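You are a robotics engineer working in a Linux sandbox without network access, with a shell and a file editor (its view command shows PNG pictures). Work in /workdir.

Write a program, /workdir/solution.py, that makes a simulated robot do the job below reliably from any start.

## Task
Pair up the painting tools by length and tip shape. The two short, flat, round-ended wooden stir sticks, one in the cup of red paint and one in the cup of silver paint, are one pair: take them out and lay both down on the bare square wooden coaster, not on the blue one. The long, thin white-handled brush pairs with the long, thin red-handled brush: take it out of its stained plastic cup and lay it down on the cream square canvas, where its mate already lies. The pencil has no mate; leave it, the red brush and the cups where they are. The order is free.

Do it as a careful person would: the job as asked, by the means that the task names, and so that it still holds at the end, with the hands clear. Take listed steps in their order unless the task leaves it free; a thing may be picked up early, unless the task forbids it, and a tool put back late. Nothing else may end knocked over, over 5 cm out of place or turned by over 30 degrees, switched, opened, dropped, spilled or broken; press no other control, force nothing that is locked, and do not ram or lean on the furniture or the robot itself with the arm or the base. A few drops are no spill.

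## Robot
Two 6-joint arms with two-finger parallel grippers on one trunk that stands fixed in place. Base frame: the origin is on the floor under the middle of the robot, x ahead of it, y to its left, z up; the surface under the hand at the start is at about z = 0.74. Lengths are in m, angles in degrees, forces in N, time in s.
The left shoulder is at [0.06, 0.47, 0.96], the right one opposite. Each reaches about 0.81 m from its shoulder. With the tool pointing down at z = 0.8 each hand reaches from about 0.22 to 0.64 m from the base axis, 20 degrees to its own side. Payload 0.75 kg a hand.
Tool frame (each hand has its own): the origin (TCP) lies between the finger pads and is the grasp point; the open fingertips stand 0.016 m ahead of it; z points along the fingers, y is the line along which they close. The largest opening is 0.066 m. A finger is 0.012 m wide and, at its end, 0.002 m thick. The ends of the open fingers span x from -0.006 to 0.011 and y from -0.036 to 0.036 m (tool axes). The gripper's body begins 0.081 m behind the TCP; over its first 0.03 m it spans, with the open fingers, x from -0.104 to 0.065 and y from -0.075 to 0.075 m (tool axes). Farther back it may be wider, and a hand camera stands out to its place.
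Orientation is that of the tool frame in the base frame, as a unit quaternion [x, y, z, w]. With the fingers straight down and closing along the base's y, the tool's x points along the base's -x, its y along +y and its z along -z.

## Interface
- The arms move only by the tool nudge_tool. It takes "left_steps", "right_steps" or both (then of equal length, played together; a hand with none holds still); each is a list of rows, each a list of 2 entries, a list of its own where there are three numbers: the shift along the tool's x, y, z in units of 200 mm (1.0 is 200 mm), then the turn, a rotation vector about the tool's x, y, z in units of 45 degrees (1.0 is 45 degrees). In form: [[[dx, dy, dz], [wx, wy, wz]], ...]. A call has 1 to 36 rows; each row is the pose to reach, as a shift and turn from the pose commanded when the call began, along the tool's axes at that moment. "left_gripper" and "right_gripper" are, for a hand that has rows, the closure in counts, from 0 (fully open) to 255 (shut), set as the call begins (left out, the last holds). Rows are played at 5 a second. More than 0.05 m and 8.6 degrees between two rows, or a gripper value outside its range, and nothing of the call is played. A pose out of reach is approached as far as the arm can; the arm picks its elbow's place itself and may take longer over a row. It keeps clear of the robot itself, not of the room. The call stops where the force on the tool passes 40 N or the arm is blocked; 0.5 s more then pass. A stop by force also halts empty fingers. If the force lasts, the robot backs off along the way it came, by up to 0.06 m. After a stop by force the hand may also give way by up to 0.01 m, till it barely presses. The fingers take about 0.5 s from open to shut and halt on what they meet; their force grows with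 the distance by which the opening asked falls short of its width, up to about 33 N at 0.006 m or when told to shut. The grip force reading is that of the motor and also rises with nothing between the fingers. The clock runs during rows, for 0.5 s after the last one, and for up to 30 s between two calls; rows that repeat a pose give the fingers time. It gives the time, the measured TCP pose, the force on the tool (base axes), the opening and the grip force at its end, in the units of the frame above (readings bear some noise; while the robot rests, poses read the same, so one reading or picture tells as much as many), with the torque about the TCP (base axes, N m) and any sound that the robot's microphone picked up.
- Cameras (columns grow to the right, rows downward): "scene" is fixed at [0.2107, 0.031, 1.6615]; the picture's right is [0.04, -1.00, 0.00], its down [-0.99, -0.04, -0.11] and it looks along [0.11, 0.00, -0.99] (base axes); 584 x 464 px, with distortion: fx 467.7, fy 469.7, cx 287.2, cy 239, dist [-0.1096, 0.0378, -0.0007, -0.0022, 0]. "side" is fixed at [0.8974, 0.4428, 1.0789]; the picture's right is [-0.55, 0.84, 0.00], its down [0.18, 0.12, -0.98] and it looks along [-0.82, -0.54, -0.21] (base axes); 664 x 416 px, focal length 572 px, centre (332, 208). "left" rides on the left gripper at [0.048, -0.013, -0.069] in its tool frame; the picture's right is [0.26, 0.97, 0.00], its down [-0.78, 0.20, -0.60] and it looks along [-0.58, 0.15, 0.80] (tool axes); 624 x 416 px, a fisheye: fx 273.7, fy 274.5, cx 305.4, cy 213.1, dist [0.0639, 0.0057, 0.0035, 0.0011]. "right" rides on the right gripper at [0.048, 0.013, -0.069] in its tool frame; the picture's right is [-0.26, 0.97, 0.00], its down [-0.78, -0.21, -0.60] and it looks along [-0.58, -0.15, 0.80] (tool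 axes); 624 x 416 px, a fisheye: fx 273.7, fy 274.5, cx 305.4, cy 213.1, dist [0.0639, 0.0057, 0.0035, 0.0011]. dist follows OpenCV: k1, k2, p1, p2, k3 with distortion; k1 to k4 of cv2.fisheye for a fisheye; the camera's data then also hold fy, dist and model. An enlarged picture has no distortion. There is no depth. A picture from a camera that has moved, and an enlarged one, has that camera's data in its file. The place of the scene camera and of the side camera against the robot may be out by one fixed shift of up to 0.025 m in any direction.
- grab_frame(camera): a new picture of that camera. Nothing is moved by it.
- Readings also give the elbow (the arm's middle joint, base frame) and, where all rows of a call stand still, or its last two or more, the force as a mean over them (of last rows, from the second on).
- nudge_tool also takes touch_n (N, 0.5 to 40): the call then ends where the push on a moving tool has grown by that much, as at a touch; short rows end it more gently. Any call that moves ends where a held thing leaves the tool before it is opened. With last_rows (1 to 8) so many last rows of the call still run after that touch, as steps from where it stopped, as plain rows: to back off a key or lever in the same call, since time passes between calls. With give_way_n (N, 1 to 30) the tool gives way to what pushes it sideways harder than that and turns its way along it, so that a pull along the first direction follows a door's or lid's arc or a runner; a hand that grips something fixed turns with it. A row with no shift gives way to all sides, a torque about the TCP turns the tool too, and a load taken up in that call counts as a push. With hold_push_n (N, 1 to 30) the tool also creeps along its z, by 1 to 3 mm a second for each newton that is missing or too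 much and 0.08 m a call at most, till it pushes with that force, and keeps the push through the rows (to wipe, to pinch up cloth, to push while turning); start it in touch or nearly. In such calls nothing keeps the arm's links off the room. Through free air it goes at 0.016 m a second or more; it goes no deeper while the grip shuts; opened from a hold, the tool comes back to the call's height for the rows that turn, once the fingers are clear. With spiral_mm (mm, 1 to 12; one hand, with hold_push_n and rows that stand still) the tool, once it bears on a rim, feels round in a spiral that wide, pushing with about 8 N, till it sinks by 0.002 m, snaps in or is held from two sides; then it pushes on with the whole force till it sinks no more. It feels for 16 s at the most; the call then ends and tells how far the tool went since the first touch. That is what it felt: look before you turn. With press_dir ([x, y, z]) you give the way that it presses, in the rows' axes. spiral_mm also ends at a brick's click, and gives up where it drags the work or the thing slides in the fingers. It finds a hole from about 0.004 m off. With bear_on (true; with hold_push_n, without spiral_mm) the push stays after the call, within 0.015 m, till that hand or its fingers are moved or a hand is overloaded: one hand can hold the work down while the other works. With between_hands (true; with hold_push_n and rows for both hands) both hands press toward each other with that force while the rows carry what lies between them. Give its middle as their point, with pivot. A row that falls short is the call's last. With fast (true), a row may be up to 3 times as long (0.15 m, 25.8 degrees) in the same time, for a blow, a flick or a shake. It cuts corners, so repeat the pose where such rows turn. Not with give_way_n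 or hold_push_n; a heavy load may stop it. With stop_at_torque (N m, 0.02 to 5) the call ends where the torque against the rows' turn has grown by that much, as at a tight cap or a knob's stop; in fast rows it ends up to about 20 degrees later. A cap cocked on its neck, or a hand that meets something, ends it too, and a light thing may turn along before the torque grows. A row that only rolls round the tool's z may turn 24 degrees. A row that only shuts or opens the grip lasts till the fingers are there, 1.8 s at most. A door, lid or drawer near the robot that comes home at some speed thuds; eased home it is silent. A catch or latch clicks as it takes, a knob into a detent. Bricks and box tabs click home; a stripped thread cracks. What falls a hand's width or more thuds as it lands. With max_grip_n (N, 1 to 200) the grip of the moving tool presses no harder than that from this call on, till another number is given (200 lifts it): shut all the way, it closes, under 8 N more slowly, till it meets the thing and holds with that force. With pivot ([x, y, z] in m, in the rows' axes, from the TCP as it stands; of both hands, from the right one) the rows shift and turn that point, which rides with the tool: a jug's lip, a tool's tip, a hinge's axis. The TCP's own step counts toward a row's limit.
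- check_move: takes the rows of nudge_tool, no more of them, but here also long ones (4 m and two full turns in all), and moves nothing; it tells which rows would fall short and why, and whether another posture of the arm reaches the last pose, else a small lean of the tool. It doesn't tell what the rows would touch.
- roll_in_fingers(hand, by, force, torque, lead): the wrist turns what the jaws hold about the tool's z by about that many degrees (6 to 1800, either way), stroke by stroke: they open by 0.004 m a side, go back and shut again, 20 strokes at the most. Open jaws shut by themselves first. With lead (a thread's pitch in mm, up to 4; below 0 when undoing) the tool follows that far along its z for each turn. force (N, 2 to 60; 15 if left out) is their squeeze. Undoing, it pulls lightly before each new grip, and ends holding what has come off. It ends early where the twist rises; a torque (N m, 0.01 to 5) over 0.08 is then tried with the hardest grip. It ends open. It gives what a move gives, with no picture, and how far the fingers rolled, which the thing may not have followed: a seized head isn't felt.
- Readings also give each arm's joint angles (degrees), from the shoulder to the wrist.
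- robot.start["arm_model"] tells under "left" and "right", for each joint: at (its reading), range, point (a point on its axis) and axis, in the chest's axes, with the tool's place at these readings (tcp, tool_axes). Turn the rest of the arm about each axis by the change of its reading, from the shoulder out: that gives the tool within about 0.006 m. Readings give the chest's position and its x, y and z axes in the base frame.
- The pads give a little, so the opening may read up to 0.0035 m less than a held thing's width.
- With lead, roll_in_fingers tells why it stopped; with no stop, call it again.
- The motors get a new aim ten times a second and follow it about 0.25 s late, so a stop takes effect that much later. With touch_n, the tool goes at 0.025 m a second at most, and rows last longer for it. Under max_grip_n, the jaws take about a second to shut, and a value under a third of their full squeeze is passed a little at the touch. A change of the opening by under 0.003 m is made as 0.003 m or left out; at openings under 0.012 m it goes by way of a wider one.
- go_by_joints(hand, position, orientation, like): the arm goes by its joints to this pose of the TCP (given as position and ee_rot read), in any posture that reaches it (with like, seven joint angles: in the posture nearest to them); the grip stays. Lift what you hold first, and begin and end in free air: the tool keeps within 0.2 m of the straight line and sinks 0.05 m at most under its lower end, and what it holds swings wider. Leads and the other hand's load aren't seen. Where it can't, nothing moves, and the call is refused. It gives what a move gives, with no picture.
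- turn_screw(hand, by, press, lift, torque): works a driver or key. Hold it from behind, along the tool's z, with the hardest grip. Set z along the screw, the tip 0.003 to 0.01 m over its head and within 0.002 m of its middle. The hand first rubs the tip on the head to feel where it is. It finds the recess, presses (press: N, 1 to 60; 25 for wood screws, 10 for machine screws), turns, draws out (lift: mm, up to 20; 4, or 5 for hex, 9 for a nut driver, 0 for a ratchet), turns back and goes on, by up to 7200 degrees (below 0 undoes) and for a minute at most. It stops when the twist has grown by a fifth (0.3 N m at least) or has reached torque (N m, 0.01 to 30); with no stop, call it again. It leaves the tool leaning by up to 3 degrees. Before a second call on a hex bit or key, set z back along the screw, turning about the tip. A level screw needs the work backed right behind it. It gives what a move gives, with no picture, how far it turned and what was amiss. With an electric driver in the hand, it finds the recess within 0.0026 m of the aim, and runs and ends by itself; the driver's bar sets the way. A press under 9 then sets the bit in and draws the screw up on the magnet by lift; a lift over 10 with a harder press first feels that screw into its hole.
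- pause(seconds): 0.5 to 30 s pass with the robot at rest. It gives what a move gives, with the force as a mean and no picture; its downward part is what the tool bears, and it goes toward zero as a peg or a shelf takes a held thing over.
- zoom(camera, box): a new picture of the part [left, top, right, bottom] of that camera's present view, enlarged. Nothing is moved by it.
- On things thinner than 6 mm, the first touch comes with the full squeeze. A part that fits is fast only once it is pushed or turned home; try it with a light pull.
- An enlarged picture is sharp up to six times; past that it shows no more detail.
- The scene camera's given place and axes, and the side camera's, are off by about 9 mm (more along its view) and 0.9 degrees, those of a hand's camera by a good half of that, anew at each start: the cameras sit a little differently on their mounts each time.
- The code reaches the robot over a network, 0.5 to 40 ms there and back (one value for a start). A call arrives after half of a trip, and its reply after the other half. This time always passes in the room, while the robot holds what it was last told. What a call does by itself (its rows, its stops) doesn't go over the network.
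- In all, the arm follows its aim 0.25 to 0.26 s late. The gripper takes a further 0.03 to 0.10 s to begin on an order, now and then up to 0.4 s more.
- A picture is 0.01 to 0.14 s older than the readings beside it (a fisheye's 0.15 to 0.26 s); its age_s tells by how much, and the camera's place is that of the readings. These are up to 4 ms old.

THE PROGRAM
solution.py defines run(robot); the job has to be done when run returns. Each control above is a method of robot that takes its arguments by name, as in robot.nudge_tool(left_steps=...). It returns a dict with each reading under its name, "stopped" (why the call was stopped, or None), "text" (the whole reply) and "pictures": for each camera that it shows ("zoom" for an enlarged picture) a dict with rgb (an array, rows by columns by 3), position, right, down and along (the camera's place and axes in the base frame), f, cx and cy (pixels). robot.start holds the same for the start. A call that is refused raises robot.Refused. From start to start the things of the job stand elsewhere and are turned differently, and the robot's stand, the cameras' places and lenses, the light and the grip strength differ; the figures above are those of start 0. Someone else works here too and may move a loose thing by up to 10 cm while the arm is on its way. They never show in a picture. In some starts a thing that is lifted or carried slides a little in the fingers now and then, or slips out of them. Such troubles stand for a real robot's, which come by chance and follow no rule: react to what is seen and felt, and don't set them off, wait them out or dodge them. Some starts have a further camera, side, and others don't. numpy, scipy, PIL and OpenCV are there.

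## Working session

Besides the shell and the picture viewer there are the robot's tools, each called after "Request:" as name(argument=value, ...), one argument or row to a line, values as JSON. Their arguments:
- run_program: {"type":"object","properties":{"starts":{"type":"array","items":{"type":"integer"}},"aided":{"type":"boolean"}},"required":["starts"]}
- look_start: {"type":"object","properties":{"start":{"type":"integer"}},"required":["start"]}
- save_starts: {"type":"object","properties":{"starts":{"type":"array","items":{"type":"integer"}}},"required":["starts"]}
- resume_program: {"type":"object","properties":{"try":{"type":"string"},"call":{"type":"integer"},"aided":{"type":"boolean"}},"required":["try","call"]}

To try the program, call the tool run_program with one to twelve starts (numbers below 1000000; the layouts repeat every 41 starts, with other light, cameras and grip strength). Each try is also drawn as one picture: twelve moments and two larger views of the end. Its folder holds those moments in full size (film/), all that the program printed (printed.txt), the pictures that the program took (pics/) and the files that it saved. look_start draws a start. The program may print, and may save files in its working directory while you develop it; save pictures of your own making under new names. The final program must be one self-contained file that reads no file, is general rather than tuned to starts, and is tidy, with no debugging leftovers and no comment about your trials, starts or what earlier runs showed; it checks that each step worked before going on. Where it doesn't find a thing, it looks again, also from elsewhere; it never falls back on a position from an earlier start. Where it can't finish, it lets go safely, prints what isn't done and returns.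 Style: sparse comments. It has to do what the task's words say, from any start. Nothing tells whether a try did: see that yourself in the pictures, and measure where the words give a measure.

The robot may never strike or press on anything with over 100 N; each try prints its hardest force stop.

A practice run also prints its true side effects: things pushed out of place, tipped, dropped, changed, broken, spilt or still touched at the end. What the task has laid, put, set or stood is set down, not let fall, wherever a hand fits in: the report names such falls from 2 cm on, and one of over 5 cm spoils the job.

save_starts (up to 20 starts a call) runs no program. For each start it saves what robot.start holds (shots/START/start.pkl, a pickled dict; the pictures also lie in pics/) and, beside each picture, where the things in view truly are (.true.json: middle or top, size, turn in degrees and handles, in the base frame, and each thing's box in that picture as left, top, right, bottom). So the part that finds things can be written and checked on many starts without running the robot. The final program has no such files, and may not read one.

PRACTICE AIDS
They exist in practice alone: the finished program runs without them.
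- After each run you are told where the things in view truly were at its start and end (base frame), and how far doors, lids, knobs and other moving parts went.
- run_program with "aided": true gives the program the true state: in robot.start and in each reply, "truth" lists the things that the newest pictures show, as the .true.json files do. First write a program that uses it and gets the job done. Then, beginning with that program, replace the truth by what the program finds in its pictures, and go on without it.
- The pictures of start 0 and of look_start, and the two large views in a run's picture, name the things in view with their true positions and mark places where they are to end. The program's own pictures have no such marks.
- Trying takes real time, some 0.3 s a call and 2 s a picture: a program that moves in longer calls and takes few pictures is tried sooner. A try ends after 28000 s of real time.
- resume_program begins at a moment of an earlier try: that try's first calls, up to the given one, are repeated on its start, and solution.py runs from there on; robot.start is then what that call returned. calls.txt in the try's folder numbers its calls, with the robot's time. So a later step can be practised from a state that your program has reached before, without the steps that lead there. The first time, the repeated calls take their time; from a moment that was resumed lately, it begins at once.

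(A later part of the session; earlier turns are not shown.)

```bash
cd /workdir; cat dev/find.py dev/plan.py
```

```text
class Overhead:
    """A view redrawn as from straight above, true for things at the height of centre."""

    def __init__(self, edges, centre, reach, cell=0.0025):
        n = np.ceil(np.broadcast_to(reach, 2) / cell).astype(int)
        fine = np.dstack(np.mgrid[-2 * n[0]:2 * n[0] + 2, -2 * n[1]:2 * n[1] + 2, 0:1][..., 0])
        points = centre + (fine - [0.5, 0.5, 0.0]) * cell / 2
        pixels = edges.view.project(points)
        size = (2 * n[1] + 1, 2 * n[0] + 1)
        self.cell, self.points = cell, cv2.resize(points, size, interpolation=cv2.INTER_AREA)
        self.image = cv2.resize(sample(edges.sharp, pixels), size, interpolation=cv2.INTER_AREA)
        self.seen = cv2.erode(edges.open_at(pixels)[::2, ::2].astype(np.float32), np.ones((3, 3), np.uint8))
        gx, gy = (cv2.Sobel(self.image, cv2.CV_32F, *order) / 8 for order in ((0, 1), (1, 0)))
        self.grain = cv2.GaussianBlur(grain_of(gx, gy, 0.025) * self.seen[..., None], (0, 0), 0.8)

    def mean(self, field, offsets, weights=1.0):
        """For each cell, the mean of field at these offsets from it."""
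        cells = np.rint(offsets[:, :2] / self.cell).astype(int)
        n = np.abs(cells).max()
        kernel = np.zeros((2 * n + 1, 2 * n + 1), np.float32)
        np.add.at(kernel, tuple((cells + n).T), weights / len(cells))
        return cv2.filter2D((field * self.seen).astype(np.float32), -1, kernel, borderType=cv2.BORDER_CONSTANT)

    def edged(self, offsets, tangents):
        return sum(self.mean(self.grain[..., k], offsets, grain_along(tangents)[:, k]) for k in (0, 1))

    def peaks(self, score, azimuths, keep, apart):
        """The best places for a pattern, as (score, place, azimuth)."""
        best, which = np.full(self.seen.shape, -np.inf), np.zeros(self.seen.shape)
        for azimuth in azimuths:
            scores = score(azimuth)
            which[scores > best] = azimuth
            best = np.maximum(best, scores)
        rows, cols = np.nonzero(best == ndimage.maximum_filter(best, 2 * int(apart / self.cell) + 1))
        return [(best[rows[k], cols[k]], self.points[rows[k], cols[k]], which[rows[k], cols[k]])
                for k in np.argsort(-best[rows, cols])[:keep]]


WORK_MIDDLE, WORK_REACH = np.array([0.5, 0.0, 0.0]), (0.33, 0.62)


def workspace(frame, z):
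    return Overhead(frame, WORK_MIDDLE + UP * z, WORK_REACH)


def guess_squares(top, surface, azimuths, keep=3):
    colour = surface.colour(top.image)
    brush = cv2.dilate(reddish(top.image), np.ones((5, 5), np.uint8))

    def score(azimuth):
        square = Square(surface, np.zeros(3), turn(UP * np.radians(azimuth)))
        points, tangents, outward = square.sides()
        inner = top.mean(colour, square.spread(0.86, 15))
        if surface is COASTER:
            return top.edged(points, tangents) + 0.6 * inner - 0.4 * top.mean(colour, points + outward * 0.009)
        return top.edged(points, tangents) + 0.4 * inner + 0.2 * ramp(top.mean(brush, square.spread(0.9, 21)), 0, 0.02)

    return [(value, Square(surface, place, turn(UP * np.radians(azimuth))))
            for value, place, azimuth in top.peaks(score, azimuths, keep, 0.03)]


def fit_square(edges, square, spread, angle):
    """Gives the fitted square, and the support for each of its sides (0 where hidden)."""
    spread = np.r_[spread, np.radians([angle, angle, 5.0])]
    depths = [np.r_[unit(square.centre - edges.view.origin) * d * spread[2], np.zeros(3)] for d in (0.0, -1.0, 1.0)]
    x, _, support = max((edges.refine(square.shape, x, spread, (22, 14, 9, 6, 4, 3, 2.5)) for x in depths),
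                        key=lambda fit: fit[1])
    sides = np.array([share(side) for side in np.split(support, 4)])
    LOG('  square', square.surface.name, square.centre, x[:3] * 1e3, np.degrees(x[3:]), sides, edges.shows(square.surface.colour, square.moved(x).spread(0.8)))
    return square.moved(x), sides


def find_square(camera, frame, surface):
    """Gives the square and a close-up of it in which it lies at its true height, or None."""
    best, found = 2.5, None
    for value, guess in guess_squares(workspace(frame, surface.top), surface, np.arange(0, 90, 3.0)):
        LOG('  guess', surface.name, value, guess.centre)
        if value < 0.5 or best > 3.1:
            break
        edges = camera.close_up(guess.spread(1.0, 2), 0.035)
        square, sides = fit_square(edges, guess, [0.008, 0.008, 0.015], camera.doubt)
        quality = sides.sum() + 2 * min(sides.min(), 0.25)
        if quality > best and edges.shows(surface.colour, square.spread(0.8)) > 0.6:
            best, found = quality, (square, edges)
    if not found:
        return None
    square, edges = found
    centre, level = edges.view.at_height(square.centre, surface.top), levelling(square.axes[:, 2])
    edges.view.origin = centre + level @ (edges.view.origin - square.centre)
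    edges.view.axes = level @ edges.view.axes
    square = Square(surface, centre, level @ square.axes)
    if surface is CANVAS:
        square.marks = find_marks(edges, square)
    return square, edges


def refind_coaster(camera, coaster):
    """The coaster as a hand camera sees it from just above, levelled about the hand. Also gives that turn."""
    frame, p = camera.frame(), camera.hand.p
    azimuths, fits = bearing(coaster.axes[:, 0]) + np.arange(-44, 46, 4.0), []
    for height in (-0.009, 0.0, 0.009, 0.018):
        for _, guess in guess_squares(Overhead(frame, coaster.centre + UP * height, 0.14, 0.002), COASTER, azimuths, 2):
            fitted, sides = fit_square(frame, guess, [0.008, 0.008, 0.008], camera.doubt)
            if np.sort(sides)[1] > 0.4 and sides.sum() > 2.0 and frame.shows(wooden, fitted.spread(0.8)) > 0.5:
                fits.append((sides.sum() - 20 * abs(fitted.centre[2] - coaster.centre[2]), fitted))
    if not fits:
        return None, None
    fitted = max(fits, key=lambda fit: fit[0])[1]
    level = levelling(fitted.axes[:, 2])
    return Square(COASTER, p + level @ (fitted.centre - p), level @ fitted.axes, coaster.marks), level


def find_marks(edges, canvas):
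    """The red and the black parts of the brush that lies on the canvas, in the canvas's axes."""
    top = Overhead(edges, canvas.centre + UP * 0.004, 0.14, 0.002)
    over = (top.seen > 0) & canvas.covers(top.points, -0.008)
    return {colour: canvas.local(top.points[over & (colour(top.image) > 0.6)]) for colour in (reddish, sooty)}


def refind_canvas(camera, canvas):
    """From just above, the canvas's pale edges hardly show, so it is placed by the brush on it."""
    top = Overhead(camera.frame(), canvas.centre + UP * 0.004, 0.17, 0.002)
    matched = seen = 0.0
    for colour, local in canvas.marks.items():
        if len(local):
            field = cv2.dilate(colour(top.image), np.ones((3, 3), np.uint8))
            matched = matched + top.mean(field - 0.7 * ndimage.uniform_filter(field, 15), local @ canvas.axes.T)
            seen = seen + top.mean(top.seen, local @ canvas.axes.T)
    distance = np.linalg.norm(top.points - canvas.centre, axis=2)
    cell = np.unravel_index(np.argmax(matched - 3.0 * distance), distance.shape)
    LOG('  marks', top.points[cell] - canvas.centre, matched[cell], seen[cell])
    if matched[cell] < max(0.15, 0.25 * seen[cell]):
        return None, None
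    return Square(CANVAS, top.points[cell] - UP * 0.004, canvas.axes, canvas.marks), np.eye(3)


def find_cups(frame):
    """Round rims of a cup's size, each with how much it shows of every tool's paint."""
    top = workspace(frame, TABLE + PAPER_CUP.height)
    radial = heading(np.arange(0, 360, 5.0))
    rims = top.edged(np.vstack([radial * 0.024, radial * 0.027]), np.tile(np.cross(UP, radial), (2, 1)))
    cups = []
    for value, place, _ in top.peaks(lambda _: rims, (0,), 10, 0.04):
        inside = place + np.vstack([radial * 0.008, radial * 0.016])
        if value > 0.22:
            cups.append((value, place, {tool: frame.shows(tool.paint, inside) for tool in TOOLS}))
    LOG('  cups', [(round(float(v), 2), p[:2].round(3).tolist(), np.round(list(c.values()), 1).tolist()) for v, p, c in cups])
    return cups


def find_standing(camera, cups, tool):
    likely = [(value + np.sqrt(paints[tool]), place) for value, place, paints in cups
              if paints[tool] > 0.25 or (value > 0.45 and max(paints.values()) < 0.7)]
    for _, place in sorted(likely, key=lambda cup: -cup[0])[:3]:
        tips = np.array([Rod.leaning(tool, place, azimuth).tip for azimuth in range(0, 360, 45)])
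        edges = camera.close_up(np.vstack([tips, place]), 0.012)
        rod, support = locate_rod(edges, Rod.leaning(tool, place, 0.0), [0.006, 0.006, 0.02],
                                  (camera.doubt + 1.0, camera.doubt + 1.0, 150.0))
        inside = rod.rim + heading(np.arange(0, 360, 10)) * 0.013
        if support > 0.5 and rod.likeness(edges) > 0.5 and (not tool.flat or edges.shows(tool.paint, inside) > 0.3):
            return Rod.leaning(tool, edges.view.at_height(rod.rim, TABLE + tool.cup.height), bearing(rod.axes[:, 0]))
    return None


def guess_lying(top, tool, keep):
    handle, mark = tool.handle(top.image), tool.mark(top.image)

    def score(azimuth):
        rod = Rod.through(tool, np.zeros(3), azimuth, 0.0)
        points, tangents, _ = tool.outline(rod.tip, rod.axes, UP, tool.length)
        marked, side = rod.at(tool.marked), rod.axes[:, 1] * 0.0095
        contrast = top.mean(mark, np.vstack([marked, marked + side, marked - side]),
                            np.repeat([3.0, -1.5, -1.5], len(marked)))
        return (top.edged(points, tangents) + 0.5 * contrast) * (0.2 + 0.8 * top.mean(handle, rod.at(tool.clean)))

    return [(value, Rod.through(tool, place, azimuth, 0.0))
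            for value, place, azimuth in top.peaks(score, np.arange(0, 360, 5.0), keep, 0.012)]


def confirm_lying(edges, guess, spread, angles):
    rod, support = locate_rod(edges, guess, spread, angles)
    return rod if support > 0.45 and rod.likeness(edges) > 0.5 else None


def find_laid(square, edges, tool):
    """The tool lying on or against the square of this close-up, or None."""
    top = Overhead(edges, square.centre + UP * tool.half_thick, square.surface.side / 2 + 0.07, 0.0015)
    for value, guess in guess_lying(top, tool, 3):
        LOG('  laid?', tool.name, value, guess.middle)
        rod = value > 0.25 and confirm_lying(edges, guess, [0.003, 0.003, 0.002], (1.0, 1.0, 2.0))
        if rod:
            return rod
    return None


def find_lying(camera, frame, tool, squares):
    for value, guess in guess_lying(workspace(frame, TABLE + 0.005), tool, 5):
        LOG('  lying?', tool.name, value, guess.middle)
        if value < 0.2:
            break
        edges = camera.close_up(guess.extent(), 0.03)
        rod = confirm_lying(edges, guess, [0.005, 0.005, 0.025], (4.0, 4.0, 3.0))
        if rod:
            floor = max([TABLE] + [square.surface.top for square in squares
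                                   if square.covers(edges.view.at_height(rod.middle, square.surface.top), 0.01)])
            return Rod.through(tool, edges.view.at_height(rod.middle, floor + tool.half_thick),
                               bearing(rod.axes[:, 0]), 0.0)
    return None


def find_clutter(frame):
    """Points where something other than the bare table shows: all of them, and those of bulky things."""
    top = workspace(frame, TABLE + 0.02)
    busy = ((pale(top.image) < 0.4) & (top.seen > 0)).astype(np.uint8)
    disc = cv2.getStructuringElement(cv2.MORPH_ELLIPSE, (9, 9))
    bulky = cv2.morphologyEx(cv2.morphologyEx(busy, cv2.MORPH_CLOSE, np.ones((3, 3), np.uint8)), cv2.MORPH_OPEN, disc)
    return top.points[(busy > 0) | (top.seen == 0)], top.points[bulky > 0]


class Camera:
    """The fixed camera, shifted to agree with what the hands have measured."""

    doubt = 1.0

    def __init__(self, robot, name):
        self.robot, self.name = robot, name
        self.lens = View(robot.start["pictures"][name])
        self.shift = np.zeros(3)

    def stated(self):
        return copy.copy(self.lens)

    def corrected(self, view):
        view.origin = view.origin + self.shift
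        return view

    def hidden(self, view):
        return None

    def edges(self, picture):
        view = self.corrected(View(picture))
        return Edges(view, self.hidden(view))

    def frame(self):
        return self.edges(self.robot.grab_frame(camera=self.name)["pictures"][self.name])

    def close_up(self, points, border):
        """An enlarged picture round these points."""
        view = self.corrected(self.stated())
        pixels = view.project(np.vstack([points + sign * border * view.axes[:, k] for sign in (-1, 1) for k in (0, 1)]))
        low, high, size = pixels.min(0), pixels.max(0), np.array([view.w, view.h])
        half = np.clip((high - low).max() / 2, view.w / 12, 190)
        middle = np.clip((low + high) / 2, half, size - half)
        box = [int(v) for v in np.r_[middle - half, middle + half]]
        return self.edges(self.robot.zoom(camera=self.name, box=box)["pictures"]["zoom"])


class HandCamera(Camera):
    """A hand's camera, placed where the fingers show it to be."""

    doubt = 4.0

    def __init__(self, robot, hand):
        super().__init__(robot, hand.name)
        self.hand, self.mount, self.certainty = hand, np.zeros(6), 0.0
        self.seat = hand.axes.T @ (self.lens.origin - hand.p), hand.axes.T @ self.lens.axes

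    def stated(self):
        view = copy.copy(self.lens)
        view.origin, view.axes = self.hand.p + self.hand.axes @ self.seat[0], self.hand.axes @ self.seat[1]
        return view

    def corrected(self, view):
        view.origin = view.origin + self.hand.axes @ self.mount[:3]
        view.axes = turn(self.hand.axes @ self.mount[3:]) @ view.axes
        return view

    def hidden(self, view):
        return finger_mask(view, self.hand.p, self.hand.axes, self.hand.gap)

    def calibrate(self):
        if self.certainty < 0.8 and self.hand.gap > OPEN - 0.002:
            view = View(self.robot.grab_frame(camera=self.name)["pictures"][self.name])
            mount, certainty = fit_mount(view, self.hand.p, self.hand.axes)
            LOG('  mount', mount[:3] * 1e3, certainty)
            if certainty > max(self.certainty, 0.55):
                self.mount, self.certainty = mount, certainty


class Layout:
    """What one survey of the table has found."""

    def __init__(self):
        self.squares, self.rods, self.cups = {}, {}, []
        self.busy = self.bulky = np.zeros((0, 3))

    def shift(self, by):
        self.squares = {surface: square.moved(np.r_[by, 0, 0, 0]) for surface, square in self.squares.items()}
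        self.rods = {tool: rod.moved(np.r_[by, np.zeros(4)]) for tool, rod in self.rods.items()}
        self.cups = [cup + by for cup in self.cups]
        self.busy, self.bulky = self.busy + by, self.bulky + by

    def knows(self, tool):
        return tool in self.rods and tool.goal in self.squares

    def done(self, tool):
        if not self.knows(tool) or self.rods[tool].standing:
            return False
        rod, square = self.rods[tool], self.squares[tool.goal]
        return square.covers(rod.middle, -0.012) and square.covers(rod.spine()).mean() > 0.55

    def company(self, tool):
        """Points of what already lies where this tool is to go."""
        square = self.squares[tool.goal]
        points = [square.place(local[::4]) for local in square.marks.values()]
        points += [rod.spine() for other, rod in self.rods.items()
                   if other is not tool and not rod.standing and square.covers(rod.spine(), 0.01).any()]
        return np.vstack(points + [np.zeros((0, 3))])


class Terrain:
    """Heights of what stands on the table, widened for safety. Unknown things may be low or tall."""

    CELL, CORNER, CELLS = 0.005, np.array([-0.2, -0.9]), (260, 360)

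    def __init__(self, layout, without):
        known = [lattice(np.arange(-0.2, 0.17, 0.01), np.arange(-0.9, 0.9, 0.01), (0.835,))]
        known += [square.spread(1.0, 30) for square in layout.squares.values()]
        known += [rod.spine() + UP * tool.half_thick for tool, rod in layout.rods.items() if tool is not without]
        known += [np.r_[cup[:2], TABLE + PLASTIC_CUP.height] + heading(np.arange(0, 360, 15)) * radius
                  for cup in layout.cups for radius in (0.01, 0.028)]
        unknown = layout.bulky
        for square in layout.squares.values():
            unknown = unknown[~square.covers(unknown, 0.012)]
        for cup in layout.cups:
            unknown = unknown[np.linalg.norm(unknown[:, :2] - cup[:2], axis=1) > 0.05]
        self.low, self.tall = (self.heights(np.vstack(known + [unknown * [1, 1, 0] + UP * (TABLE + height)]))
                               for height in (0.036, 0.1))

    def cells(self, points):
        cells = np.rint((points[:, :2] - self.CORNER) / self.CELL).astype(int)
        return tuple(np.clip(cells, 0, np.array(self.CELLS) - 1).T)

    def heights(self, points):
        grid = np.full(self.CELLS, TABLE, np.float32)
        np.maximum.at(grid, self.cells(points), points[:, 2])
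        for k in range(7):
            kernel = cv2.getStructuringElement(cv2.MORPH_RECT if k % 2 else cv2.MORPH_CROSS, (3, 3))
            grid = np.maximum(grid, cv2.dilate(grid, kernel) - (0.0 if k < 3 else 0.015))
        return grid

    def room(self, points, tall=False):
        return float((points[:, 2] - (self.tall if tall else self.low)[self.cells(points)]).min())


HAND_BODY = np.vstack([
    lattice((-0.02, 0.02), (-0.03, 0.0, 0.03), (-0.045,)),
    lattice((-0.03, 0.03), np.linspace(-0.075, 0.075, 7), (-0.081, -0.111)),
    lattice((-0.104, -0.08, -0.055), (-0.03, 0.0, 0.03), (-0.081, -0.14)),
    lattice((0.045, 0.065), (-0.025, 0.0, 0.025), (-0.064, -0.085, -0.111)),
    lattice((-0.045, 0.045), (-0.04, 0.0, 0.04), (-0.15, -0.2))])
FINGER_ENDS = lattice((-0.005, 0.005), (-0.008, 0.008), (FINGER_TIP,))
NARROW, LOOSE = 0.028, 0.017
HOVER = 0.035
STAND_OFF = 0.085


class Hold:
    """How a tool sits in the fingers: gripped so far from its clean end, at this angle to them and this far out."""

    def __init__(self, tool, station, angle, depth):
        self.tool, self.station, self.angle, self.depth = tool, station, angle, depth
        a = np.radians(angle)
        along, across = np.array([-np.sin(a), 0.0, np.cos(a)]), np.array([0.0, np.sign(angle), 0.0])
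        self.axes = np.column_stack([along, across, np.cross(along, across)])
        self.tip = np.array([0.0, 0.0, depth]) - along * station

    @staticmethod
    def of(rod, p, axes):
        tip, along = axes.T @ (rod.tip - p), axes.T @ rod.axes[:, 0]
        station = -tip[0] / along[0]
        return Hold(rod.tool, station, np.degrees(np.arctan2(-along[0], along[2])), tip[2] + station * along[2])

    def hand_for(self, rod):
        axes = rod.axes @ self.axes.T
        return rod.tip - axes @ self.tip, axes

    def rod_in(self, p, axes):
        return Rod(self.tool, p + axes @ self.tip, axes @ self.axes)

    def laying(self, spot, azimuth, dip):
        """The hand's pose with the fingertips and the tool's far end on the surface and its middle over spot."""
        slope, lever = 0.0, max(self.tool.length - self.station, 0.06)
        for _ in range(3):
            rod = Rod.through(self.tool, spot, azimuth, slope + dip)
            p, axes = self.hand_for(rod)
            lift = spot[2] - (p + FINGER_ENDS @ axes.T)[:, 2].min()
            slope = np.degrees(np.clip((rod.at(self.station)[2] + lift - spot[2] - self.tool.half_thick) / lever, 0, 0.3))
        return p + UP * lift, axes


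def strain(reach, terrain, poses):
    """How awkward these poses are for an arm; inf if one is out of reach or touches something."""
    margin, points = np.inf, []
    for p, axes in poses:
        angles, elbow, wrist = reach.solve(p, axes)
        margin = min(margin, reach.margin(angles, wrist))
        if margin < 1:
            return np.inf
        points += [p + HAND_BODY @ axes.T, wrist + np.linspace(0, 0.8, 7)[:, None] * (elbow - wrist) - UP * 0.045]
    points = np.vstack(points)
    room = terrain.room(points)
    if room < 0.004:
        return np.inf
    return (3 * ramp(margin, 26, 2) ** 2 + 8 * ramp(margin, 9, 1) ** 2 + 4 * ramp(room, 0.045, 0) ** 2
            + 0.6 * ramp(terrain.room(points, tall=True), 0.0, -0.02))


def way_out(rod):
    """The shift that takes a tool out of its cup, or off what it lies on."""
    if not rod.standing:
        return UP * 0.03
    direction = UP * 1.3 - rod.axes[:, 0]
    return direction * (rod.rim[2] + 0.024 - rod.at(rod.tool.length)[2]) / direction[2]


def grips(hands, terrain, rod):
    """The ways to take a tool, easiest first, as (cost, hand, hold)."""
    tool = rod.tool
    if rod.standing:
        holds = [(((angle - 60) / 25) ** 2 + 2.0 * (sign < 0), Hold(tool, tool.grip, sign * angle, 0.004))
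                 for angle in range(30, 76, 4) for sign in (1, -1)]
    else:
        holds = [(((angle - 90) / 20) ** 2 + 0.5 * (sign < 0) + 0.2 * abs(k),
                  Hold(tool, tool.grip + 0.02 + 0.017 * k, sign * angle, FINGER_TIP - tool.half_thick))
                 for angle in (90, 78, 66, 54) for sign in (1, -1) for k in (-1, 0, 1)]
    options = []
    for hand in hands:
        for cost, hold in holds:
            p, axes = hold.hand_for(rod)
            cost += strain(hand.reach, terrain, [(p, axes), (p - axes[:, 2] * STAND_OFF, axes), (p + way_out(rod), axes)])
            if not rod.standing:
                cost += 4 * ramp(terrain.room(p + lattice((0.0,), (-0.012, 0.012), (0.0,)) @ axes.T), 0.008, -0.03)
            if np.isfinite(cost):
                options.append((cost, hand, hold))
    return sorted(options, key=lambda option: option[0])


def lanes(tool, square, company, first_of_two):
    """The places for a tool on a square, best first, as (cost, spot, azimuth)."""
    half, azimuths = square.surface.side / 2, bearing(square.axes[:, 0]) + np.arange(5, 360, 10)
    offsets = np.array([-0.5, 0.5]) * tool.spacing if first_of_two else np.linspace(-0.68, 0.68, 25) * half
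    if len(company) > 2:
        along = np.linalg.svd(company[:, :2] - company[:, :2].mean(0), full_matrices=False)[2][0]
        azimuths = bearing(along) + np.arange(0, 360, 10)
    places = []
    for azimuth in azimuths:
        for offset in offsets:
            spot = square.centre + heading(azimuth + 90) * offset
            spine = Rod.through(tool, spot, azimuth, 0.0).spine()
            gap = np.linalg.norm(spine[:, None, :2] - company[:, :2], axis=2).min(initial=1.0)
            places.append((1.5 * (offset / half) ** 2 + 2 * (1 - square.covers(spine).mean())
                           + 9 * ramp(gap, tool.spacing, 0.3 * tool.spacing) ** 1.5, spot, azimuth))
    return sorted(places, key=lambda place: place[0])


Plan = namedtuple("Plan", "cost hand hold spot azimuth dip")


def best_plan(terrain, options, places, afterwards=lambda spot, azimuth: 0.0):
    """Pairs a grip with a place. With a dip, the tool's far end lands first and it turns in the fingers."""
    best = Plan(np.inf, *[None] * 5)
    for place_cost, spot, azimuth in places:
        later = None
        for grip_cost, hand, hold in options:
            for dip in (0.0, 8.0, 16.0):
                cost = place_cost + grip_cost + dip / 6
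                if cost + (later or 0.0) >= best.cost:
                    break
                p, axes = hold.laying(spot, azimuth, dip)
                cost += strain(hand.reach, terrain, [(p, axes), (p + UP * HOVER, axes)])
                if cost < best.cost:
                    later = afterwards(spot, azimuth) if later is None else later
                    if cost + later < best.cost:
                        best = Plan(cost + later, hand, hold, spot, azimuth, dip)
    return best if best.hand else None
```

```bash
cd /workdir; cat dev/job.py dev/dbg.py; cat dev/sub.py dev/sm.py dev/lg.sh dev/v.py dev/hov.py
```

```text
class Interrupted(Exception):
    pass


class Hand:
    def __init__(self, robot, name):
        start = robot.start
        self.robot, self.name, self.side = robot, name, 1 if name == "left" else -1
        self.reach = Reach(start["arm_model"][name], np.array(start["chest position"]))
        self.read(start)
        self.aim = (self.p, self.axes)
        self.hold, self.parked = None, False
        self.camera = HandCamera(robot, self)

    def read(self, reply):
        self.p = np.array(reply[self.name + "_position"], float)
        self.axes = Rotation.from_quat(reply[self.name + "_ee_rot"]).as_matrix()
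        self.gap, self.force = reply[self.name + "_finger_gap"], reply[self.name + "_force"]

    def play(self, poses, gap=None, **options):
        self.parked = False
        if gap is not None:
            options[self.name + "_gripper"] = int(round(255 * (1 - gap / OPEN)))
        poses = [self.reach.ease(*pose) for pose in poses]
        for first in range(0, len(poses), 36):
            part, (p0, axes0) = poses[first:first + 36], self.aim
            rows = [[(axes0.T @ (p - p0) / 0.2).tolist(), (turn_vector(axes0.T @ axes) / (np.pi / 4)).tolist()]
                    for p, axes in part]
            try:
                reply = self.robot.nudge_tool(**{self.name + "_steps": rows}, **options)
            except self.robot.Refused as why:
                raise Interrupted(why) from None
            self.read(reply)
            self.aim, trouble = part[-1], reply["stopped"]
            LOG('  move', self.name, len(rows), self.p, (self.p - self.aim[0]) * 1e3, np.degrees(np.linalg.norm(turn_vector(self.axes.T @ self.aim[1]))), self.gap, reply[self.name + '_force'], reply['stopped'], reply['time_s'])
            if np.linalg.norm(self.aim[0] - self.p) > 0.045 or np.linalg.norm(turn_vector(self.axes.T @ self.aim[1])) > 0.2:
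                trouble = trouble or "the arm fell short"
            if self.hold and self.gap < 0.002:
                self.hold, trouble = None, "it slipped out of the fingers"
            if trouble:
                self.aim = (self.p, self.axes)
                raise Interrupted(trouble)

    def route(self, waypoints, step, start=None):
        poses = [start or self.aim]
        for p, axes in waypoints:
            poses += self.reach.path(*poses[-1], p, axes, step)
        return poses[1:] + poses[-1:]

    def go(self, *waypoints, step=0.03, **options):
        self.play(self.route(waypoints, step), **options)

    def fingers(self, gap, rows=3, **options):
        self.play([self.aim] * rows, gap=gap, **options)

    def offset(self, p, axes):
        """The pose to command so that the trailing arm comes to rest at this one."""
        lag = self.aim[0] - self.p
        return p + unit(lag) * min(np.linalg.norm(lag), 0.03), axes @ self.axes.T @ self.aim[1]

    def settle(self, p, axes, within, tries=3):
        for _ in range(tries):
            self.go(self.offset(p, axes), step=0.015)
            if np.linalg.norm(self.p - p) < within:
                break

    def rise(self, shift, step=0.012):
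        """Friction holds the arm back when it starts upward, so it is asked again for what it lacks."""
        goal = self.p + shift
        self.go((self.aim[0] + shift, self.aim[1]), step=step)
        if goal[2] - self.p[2] > 0.005:
            self.go((self.aim[0] + UP * (goal[2] - self.p[2]), self.aim[1]), step=step)

    def sink(self, p, axes, firmness=1.0):
        """Goes down past p in short steps, until the arm trails and pushes more than it does in free air."""
        target, axes = self.offset(p, axes)
        target[2] = min(target[2], p[2] - 0.004)
        loads = []
        for height in np.arange(0.007, -0.018, -0.004):
            self.go((target + UP * height, axes), step=0.005)
            loads.append((self.p[2] - self.aim[0][2]) / 0.003 + self.force[2] / 5)
            if loads[-1] - min(loads) > firmness:
                break

    def let_go(self):
        """Takes the push off the surface, opens and lifts clear."""
        self.hold = None
        self.go((self.p + UP * 0.008, self.axes))
        self.fingers(LOOSE)
        self.rise(UP * 0.05, step=0.03)

    def back_off(self):
        try:
            if not self.hold:
                self.fingers(max(self.gap, LOOSE))
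            self.rise(UP * 0.03)
        except Interrupted as why:
            print(f"{self.name} hand: {why}")

    def travel(self, p, axes, height=0.94, **options):
        p0, axes0 = self.aim
        self.go(self.reach.ease(np.r_[p0[:2], max(p0[2], height)], axes0), (np.r_[p[:2], max(p[2], height)], axes),
                (p, axes), step=0.04, **options)

    def park(self):
        """Out of the fixed camera's view of the table; low if there is something to drop."""
        for _ in range(3):
            if self.parked:
                return
            try:
                if self.hold:
                    self.travel(*self.hold.laying(np.array([0.33, 0.5 * self.side, 0.86]), 90 - 90 * np.sign(self.hold.angle), 0.0))
                else:
                    self.travel(np.array([0.27, 0.58 * self.side, 1.05]), tool_axes(0, 0), 0.97, gap=OPEN)
                    if np.linalg.norm(self.p - self.aim[0]) > 0.015:
                        self.aim = (self.p, self.axes)
                self.parked = True
            except Interrupted as why:
                print(f"{self.name} hand: {why}")
                self.back_off()


class Job:
    def __init__(self, robot):
        self.hands = [Hand(robot, name) for name in ("right", "left")]
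        self.scene = Camera(robot, "scene")
        self.layout = Layout()
        self.shifts, self.cups = [], {}
        self.tries = dict.fromkeys(TOOLS, 0)
        self.handled = set()

    def viewpoints(self):
        """The fixed camera, then the free hands' cameras from above the table."""
        for hand in self.hands:
            hand.park()
        yield self.scene
        yield self.scene
        for x, y in ((0.42, 0.08), (0.3, 0.22)):
            for hand in self.hands:
                if hand.hold:
                    continue
                try:
                    hand.travel(np.array([x, y * hand.side, 0.97]), tool_axes(-15 * hand.side, -10))
                except Interrupted as why:
                    print(f"{hand.name} hand: {why}")
                hand.camera.calibrate()
                yield hand.camera
                hand.park()

    def survey(self):
        layout = Layout()
        for camera in self.viewpoints():
            held = [hand.hold.tool for hand in self.hands if hand.hold]
            wanted = [tool for tool in TOOLS if tool not in held]
            frame, close_ups = camera.frame(), {}
            KEEP('survey', None)
            cups = find_cups(frame)
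            if not len(layout.busy):
                layout.busy, layout.bulky = find_clutter(frame)
            layout.cups += [place for value, place, _ in cups if value > 0.45]
            for surface in (COASTER, CANVAS):
                if surface not in layout.squares or any(t.goal is surface and t not in layout.rods for t in wanted):
                    found = find_square(camera, frame, surface)
                    if found:
                        close_ups[surface] = found
                        layout.squares[surface] = found[0]
            for tool in wanted:
                rod = layout.rods.get(tool)
                if not rod and tool in self.handled and tool.goal in close_ups:
                    rod = find_laid(*close_ups[tool.goal], tool)
                rod = rod or find_standing(camera, cups, tool) or find_lying(camera, frame, tool, layout.squares.values())
                if rod:
                    layout.rods[tool] = rod
                    if rod.standing:
                        self.cups[tool] = rod.rim
            if all(tool.goal in layout.squares for tool in held) and (held or all(map(layout.knows, wanted))):
                break
        layout.cups += self.cups.values()
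        self.layout = layout
        for hand in self.hands:
            hand.park()
        SURVEY(self)

    def register(self, mapped, measured):
        """Moves the map, and the fixed camera with it, toward where a hand has found a thing."""
        self.shifts.append(np.clip(self.scene.shift + (measured - mapped) * [1, 1, 0], -0.05, 0.05))
        usual = np.median(self.shifts, 0)
        by = usual + np.clip(self.shifts[-1] - usual, -0.015, 0.015) - self.scene.shift
        self.scene.shift = self.scene.shift + by
        self.cups = {tool: rim + by for tool, rim in self.cups.items()}
        self.layout.shift(by)
        LOG('register', (measured - mapped) * 1e3, self.scene.shift * 1e3)

    def plan(self, tool, options=None):
        layout = self.layout
        terrain, square = Terrain(layout, tool), layout.squares[tool.goal]
        options = options or grips(self.hands, terrain, layout.rods[tool])
        company = layout.company(tool)
        mates = [other for other in TOOLS if other is not tool and other.goal is tool.goal and not layout.done(other)]
        if not mates or len(company):
            return best_plan(terrain, options, lanes(tool, square, company, False))
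        mate = mates[0]
        mate_terrain = Terrain(layout, mate)
        mate_options = grips(self.hands, mate_terrain, layout.rods[mate]) if mate in layout.rods else []

        def afterwards(spot, azimuth):
            opposite = [(0.0, 2 * square.centre - spot, azimuth + flip) for flip in (0, 180)]
            plan = best_plan(mate_terrain, mate_options, opposite)
            return min(plan.cost, 12.0) if plan else 12.0

        return best_plan(terrain, options, lanes(tool, square, company, True), afterwards)

    def sight(self, hand, rod, spread, angle):
        edges = hand.camera.close_up(rod.extent(), 2 * spread[0])
        KEEP('sight ' + rod.tool.name, hand)
        seen, support = locate_rod(edges, rod, spread, angle)
        return seen if support > 0.5 else None

    def fetch(self, plan):
        """Closes in on a tool, looking again at each stage, then grips it and lifts it clear."""
        hand, hold, tool = plan.hand, plan.hold, plan.hold.tool
        mapped = self.layout.rods[tool]
        p, axes = hold.hand_for(mapped)
        hand.travel(p - axes[:, 2] * STAND_OFF, axes, gap=OPEN)
        hand.camera.calibrate()
        doubt = min(0.014 + 0.008 * self.tries[tool], 0.038)
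        rod = self.sight(hand, mapped, [doubt, doubt, 0.008 if mapped.standing else 0.012], 4.0)
        if not rod:
            raise Interrupted("it is not where it was seen")
        self.register(*((mapped.rim, rod.rim) if rod.standing else (mapped.middle, rod.middle)))
        for back, within, doubt in ((0.043, 0.01, 0.007), (0.0 if rod.standing else 0.022, 0.003, 0.004)):
            p, axes = hold.hand_for(rod)
            hand.settle(p - axes[:, 2] * back, axes, within, tries=2)
            seen = self.sight(hand, rod, [doubt] * 3, 1.5)
            if not seen and back > 0.03:
                raise Interrupted("it is not where it was seen")
            rod = seen or rod
        p = rod.at(hold.station) - axes[:, 2] * hold.depth
        if not rod.standing:
            hand.fingers(NARROW)
            hand.sink(p, axes, 1.0 + 0.3 * self.tries[tool])
        elif np.linalg.norm(p - hand.p) > 0.003:
            hand.settle(p, axes, 0.0025)
        self.handled.add(tool)
        hand.fingers(0.0, rows=7, max_grip_n=15)
        if not 0.003 < hand.gap < 0.013:
            raise Interrupted("the fingers missed it")
        hand.hold = Hold.of(rod, hand.p, hand.axes)
        LOG('gripped', hand.gap, hand.hold.station, hand.hold.angle, hand.hold.depth)
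        del self.layout.rods[tool]
        hand.rise(way_out(rod))

    def carry(self, plan):
        """Takes the held tool to just over its place, no higher than needed."""
        hand, hold, terrain = plan.hand, plan.hand.hold, Terrain(self.layout, plan.hold.tool)
        p, axes = hold.laying(plan.spot, plan.azimuth, plan.dip)
        hover, lag = p + UP * (HOVER + 0.0012 * plan.dip), hand.aim[0] - hand.p
        for level in hover[2] + np.arange(0.0, 0.13, 0.015):
            first, rest = np.r_[hand.p[:2], max(hand.p[2], level)], [(np.r_[p[:2], level], axes), (hover, axes)]
            poses = hand.route([(first, hand.axes)] + rest, 0.015, (hand.p, hand.axes))
            points = np.vstack([np.vstack([hold.rod_in(q, a).spine(), q + np.vstack([HAND_BODY, FINGER_ENDS]) @ a.T])
                                for q, a in poses[1:]])
            if terrain.room(points) > 0.013:
                break
        LOG('carry level', level - hover[2], terrain.room(points))
        hand.go((first + lag, hand.aim[1]), *rest, step=0.025)

    def set_down(self, plan, level=np.eye(3)):
        hand = plan.hand
        p, axes = hand.hold.laying(plan.spot, plan.azimuth, plan.dip)
        axes = level.T @ axes
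        hand.settle(p + UP * 0.02, axes, 0.005, tries=2)
        hand.sink(p, axes)
        LOG('down', (hand.p - p) * 1e3, plan.spot, plan.azimuth)
        TRUTH('down', plan)
        hand.let_go()

    def deliver(self, hand):
        """Lays the held tool in its place. Looks the table over again if that place is not where it was."""
        tool, confirmed = hand.hold.tool, False
        for _ in range(4):
            plan = hand.hold and tool.goal in self.layout.squares and self.plan(tool, [(0.0, hand, hand.hold)])
            if not plan:
                return
            LOG('PLAN lay', tool.name, plan.spot, plan.azimuth, plan.dip, plan.cost)
            self.carry(plan)
            mapped = self.layout.squares[tool.goal]
            square, level = (refind_coaster if tool.goal is COASTER else refind_canvas)(hand.camera, mapped)
            KEEP('hover ' + tool.name, hand)
            TRUTH('hover', plan)
            turned = wrap(bearing(square.axes[:, 0]) - bearing(mapped.axes[:, 0])) if square else np.inf
            LOG('refound', square and (square.centre - mapped.centre) * 1e3, turned)
            if abs(turned) < 15 and np.linalg.norm(square.centre - mapped.centre) < (0.06 if confirmed else 0.035):
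                self.register(mapped.centre, square.centre)
                spot = square.place(mapped.local(plan.spot))
                return self.set_down(plan._replace(spot=spot, azimuth=plan.azimuth + turned), level)
            if confirmed:
                return self.set_down(plan)
            self.survey()
            again = self.layout.squares.get(tool.goal)
            confirmed = again is not None and np.linalg.norm(again.centre - mapped.centre) < 0.008

    def put_aside(self, hand):
        """Lays the held tool on a clear part of the table, where both hands may reach it."""
        tool, layout = hand.hold.tool, self.layout
        taken = cKDTree(np.vstack([layout.busy] + [square.spread(1.0, 30) for square in layout.squares.values()])[:, :2])
        places = []
        for spot in lattice(np.arange(0.3, 0.6, 0.03), np.arange(-0.45, 0.46, 0.03), (TABLE,)):
            for azimuth in range(0, 360, 30):
                gap = taken.query(Rod.through(tool, spot, azimuth, 0.0).spine()[:, :2])[0].min()
                places.append((4 * np.linalg.norm(spot[:2] - [0.4, 0.0]) + 9 * ramp(gap, 0.03, 0.0), spot, azimuth))
        plan = best_plan(Terrain(layout, tool), [(0.0, hand, hand.hold)], sorted(places, key=lambda place: place[0]))
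        if plan:
            self.carry(plan)
            self.set_down(plan)

    def abandon(self, hand):
        """The last resort: the held tool goes straight down onto whatever is under it."""
        rod = hand.hold.rod_in(hand.p, hand.axes)
        with contextlib.suppress(Interrupted):
            hand.go(hand.hold.laying(np.r_[rod.middle[:2], TABLE], bearing(rod.axes[:, 0]), 0.0), step=0.005, touch_n=15)
        hand.let_go()

    def move(self, plan):
        hand = plan.hand
        steps = [(self.fetch, plan)] + [(self.deliver, hand)] * 3 + [(self.put_aside, hand)] * 3 + [(self.abandon, hand)]
        for step, subject in steps:
            try:
                step(subject)
            except Interrupted as why:
                print(f"{plan.hold.tool.name}: {why}")
                hand.back_off()
            if not hand.hold:
                break

    def next_plan(self):
        for tool in TOOLS:
            if self.layout.knows(tool) and not self.layout.done(tool) and self.tries[tool] < 6:
                plan = self.plan(tool)
                if plan:
                    LOG('PLAN', tool.name, plan.hand.name, plan.hold.angle, plan.hold.station, plan.spot, plan.azimuth, plan.dip, plan.cost)
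                    self.tries[tool] += 1
                    return plan
        return None

    def work(self):
        while True:
            self.survey()
            plan = self.next_plan()
            if not plan:
                break
            self.move(plan)
        for tool in TOOLS:
            if not self.layout.done(tool):
                print(f"Not done: the {tool.name} is not seen lying on the {tool.goal.name}.")


def run(robot):
    Job(robot).work()


import pickle, time, os
np.set_printoptions(precision=3, suppress=True, linewidth=200)
_LOG, _KEPT, _TRUTH, _ROBOT = [], [], {}, []
_NAMES = {'white brush': 'art brush', 'silver stir stick': 'silver stir stick', 'red stir stick': 'red stir stick', 'wooden coaster': 'square coaster', 'canvas': 'stretched canvas'}


def LOG(*a):
    _LOG.append(' '.join(str(np.round(x, 4)) if isinstance(x, (float, np.floating)) else str(x) for x in a))


def KEEP(tag, hand):
    _KEPT[-1].update(tag=tag, hand=hand and hand.name, p=hand and hand.p, axes=hand and hand.axes, gap=hand and hand.gap, mount=hand and hand.camera.mount)


def SURVEY(job):
    L = job.layout
    for k, v in list(L.squares.items()) + list(L.rods.items()):
        c = v.centre if isinstance(v, Square) else v.middle
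        t = _TRUTH.get(_NAMES[k.name])
        LOG('SEEN', k.name, c, round(bearing(v.axes[:, 0])), getattr(v, 'standing', ''), isinstance(v, Rod) and L.done(k), *(('err', (c - t['centre']) * 1e3, t['yaw'], t['tilt']) if t else ()))


def TRUTH(tag, plan):
    if _TRUTH:
        _ROBOT[0].grab_frame(camera='scene')
        hand = plan.hand; t = _TRUTH[_NAMES[plan.hold.tool.name]]; rod = hand.hold.rod_in(hand.p, hand.axes)
        LOG('TRUTH', tag, t['centre'], t['yaw'], t['tilt'], t.get('foot_top_z'), 'exp', rod.middle, round(bearing(rod.axes[:, 0]) - 90), round(np.degrees(np.arccos(-rod.axes[2, 0]))), 'goal', _TRUTH[_NAMES[plan.hold.tool.goal.name]]['centre'])


class _Spy:
    def __init__(s, robot):
        s._r = robot; s.start = robot.start; s.Refused = robot.Refused; s.n = 0; s.read = robot.start
    def __getattr__(s, name):
        def call(**kw):
            r = getattr(s._r, name)(**kw); s.n += 1
            for t in r.get('truth') or []: _TRUTH[t['name']] = t
            if 'left_position' in r: s.read = r
            if r.get('stopped') or 'sound' in r.get('text', '') or 'short' in r.get('text', ''): _LOG.append('TEXT ' + ' | '.join(l for l in r['text'].split('\n') if not l.startswith(('left_', 'right_', 'chest', 'time_s')))[:600])
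            for c, p in (r.get('pictures') or {}).items():
                _KEPT.append(dict(pic=p, cam=kw.get('camera'), zoom=name == 'zoom', n=s.n, tag='', truth=dict(_TRUTH), read={k: v for k, v in s.read.items() if k not in ('pictures', 'truth', 'text', 'arm_model')}))
                _LOG.append(f'  pic {len(_KEPT) - 1} call {s.n} {name} {kw}')
            return r
        return call


_run = run


def run(robot):
    try:
        _ROBOT.append(_Spy(robot))
        _run(_ROBOT[0])
    finally:
        open('log.txt', 'w').write('\n'.join(_LOG) + '\n')
        pickle.dump(_KEPT, open('log.pkl', 'wb'))
def sub(f,a,b):
    f='/workdir/dev/'+f+'.py'; s=open(f).read(); assert s.count(a)==1,(f,a,s.count(a)); open(f,'w').write(s.replace(a,b))
def between(f,a,b,new):
    f='/workdir/dev/'+f+'.py'; s=open(f).read(); assert s.count(a)==1,(f,a,s.count(a)); i=s.index(a); j=s.index(b,i); open(f,'w').write(s[:i]+new+s[j:])
import sys,glob,re,os
for d in sorted(glob.glob('/workdir/runs/'+sys.argv[1]+'*'),key=lambda d:(d.split('_start')[0],int(d.split('start')[-1]))):
    if not os.path.exists(d+'/log.txt'): print(d,'no log'); continue
    t=open(d+'/log.txt').read(); L=t.split('\n')
    plans=[' '.join(l.split()[1:2]+[x for x in l.split() if x in('left','right')])+' '+l.split()[-1][:4] for l in L if l.startswith('PLAN') and not l.startswith('PLAN lay')]
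    nums=lambda l:[float(x) for x in re.findall(r'-?\d+\.?\d*(?:e-?\d+)?',l)]
    dn=[round(nums(l)[2]) for l in L if l.startswith('down')]
    gr=['%.0f/%.0f'%(nums(l)[1]*1e3,nums(l)[3]*1e3) for l in L if l.startswith('gripped')]
    rf=[('-' if 'None' in l else '%.0f'%(nums(l)[0]**2+nums(l)[1]**2)**.5) for l in L if l.startswith('refound')]
    print(d.split('/')[-1],plans,'grip',*gr,'refound',*rf,'down',*dn,'surv',t.count('SEEN wooden'),'frames',t.count("grab_frame {'camera': 'scene'}"),'lying',t.count('lying?'),'|',open(d+'/printed.txt').read().strip().replace('\n',' | ')[:400],*[l[:200] for l in L if l.startswith('TEXT') and 'sound' in l])
#!/bin/bash
# lg.sh run [extra exclusion]
grep -vE "^  (guess|square|cups|pic|  ends${2:+|$2})" /workdir/runs/$1/log.txt | sed -E 's/ +/ /g' | cut -c1-${W:-170}
import sys,pickle; sys.path.insert(0,'dev')
from mont import show
L=pickle.load(open(sys.argv[1]+'/log.pkl','rb'))
cols=int(sys.argv[2]); sc=float(sys.argv[3]); idx=[int(a) for a in sys.argv[4:]]
show([L[i]['pic']['rgb'] for i in idx],cols,scale=sc,labels=[f"{i} {L[i].get('tag','')}" for i in idx])
import sys,pickle; sys.path.insert(0,'dev')
from mont import show
ims=[];lab=[]
for r in sys.argv[3:]:
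    L=pickle.load(open(f'runs/{r}/log.pkl','rb'))
    for i,k in enumerate(L):
        if k['tag'].startswith(sys.argv[1]): ims.append(k['pic']['rgb']); lab.append(f"{r[4:]} {i} {k['tag'][6:12]}")
show(ims,int(sys.argv[2].split(',')[0]),scale=float(sys.argv[2].split(',')[1]),labels=lab)
```

Request:
resume_program(
  try="010_start21",
  call=84,
)

```text
start 21: the program ran to its end; ended at 138 s after 3 calls; force stops 0; side effects: red stick is still touched; picture: runs/011_start21/film.png
truly, at the start (base frame, m): red stir stick middle [0.346, 0.089, 0.791], turned -45.0 degrees; square coaster middle [0.537, -0.028, 0.743], turned -140.0 degrees; silver stir stick middle [0.383, -0.077, 0.791], turned 11.0 degrees; art brush middle [0.554, 0.208, 0.814], turned 110.0 degrees; stretched canvas middle [0.36, 0.3, 0.758], turned -90.0 degrees; silver paint cup middle [0.38, -0.06, 0.768], turned -90.0 degrees; craft brush middle [0.398, 0.3, 0.78], turned -90.0 degrees; pencil middle [0.35, -0.15, 0.744], turned -90.0 degrees; red paint cup middle [0.36, 0.1, 0.768], turned -30.0 degrees; stained cup middle [0.53, 0.2, 0.771], turned -90.0 degrees; sponge middle [0.545, -0.175, 0.756]; gold paint flip lid middle [0.582, 0.396, 0.836], turned to -0.0 degrees (shut 0.0, open 150.0); gold paint cap middle [0.582, 0.396, 0.824], turned -1.0 degrees; gold paint bottle middle [0.582, 0.396, 0.784], turned -1.0 degrees; pearl paint flip lid middle [0.607, 0.452, 0.836], turned to -0.0 degrees (shut 0.0, open 150.0); pearl paint cap middle [0.607, 0.452, 0.824], turned -5.0 degrees
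truly, at the end (base frame, m): red stir stick middle [0.326, 0.086, 0.861], turned -67.0 degrees; square coaster middle [0.54, -0.027, 0.743], turned -141.0 degrees; silver stir stick middle [0.523, -0.025, 0.747], turned 3.0 degrees; art brush middle [0.372, 0.235, 0.78], turned 101.0 degrees; stretched canvas middle [0.361, 0.299, 0.758], turned -90.0 degrees; red paint cup middle [0.359, 0.103, 0.768], turned -25.0 degrees; silver paint cup middle [0.38, -0.06, 0.768], turned -90.0 degrees; craft brush middle [0.398, 0.299, 0.78], turned -90.0 degrees; pencil middle [0.35, -0.15, 0.744], turned -90.0 degrees; stained cup middle [0.529, 0.201, 0.771], turned -91.0 degrees; black paint flip lid middle [0.505, -0.685, 0.836], turned to -0.0 degrees (shut 0.0, open 150.0); black paint cap middle [0.505, -0.685, 0.824], turned -115.0 degrees; white paint flip lid middle [0.551, -0.65, 0.836], turned to -0.0 degrees (shut 0.0, open 150.0); white paint cap middle [0.551, -0.65, 0.824], turned -101.0 degrees; sponge middle [0.545, -0.175, 0.756]; black paint bottle middle [0.505, -0.685, 0.784], turned -115.0 degrees
truly, parts that move: gold paint flip lid turns from 0 (shut) to 150 (open) degrees: -0 at the start, -0 to -0 on the way, -0 at the end; pearl paint flip lid turns from 0 (shut) to 150 (open) degrees: -0 at the start, -0 to -0 on the way, -0 at the end; black paint flip lid turns from 0 (shut) to 150 (open) degrees: -0 at the start, -0 to -0 on the way, -0 at the end; white paint flip lid turns from 0 (shut) to 150 (open) degrees: -0 at the start, -0 to -0 on the way, -0 at the end; blue paint flip lid turns from 0 (shut) to 150 (open) degrees: -0 at the start, -0 to -0 on the way, -0 at the end; kitchen scale tare button slides from 0 (shut) to 2 (open) mm: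 -0 at the start, -0 to -0 on the way, -0 at the end
```

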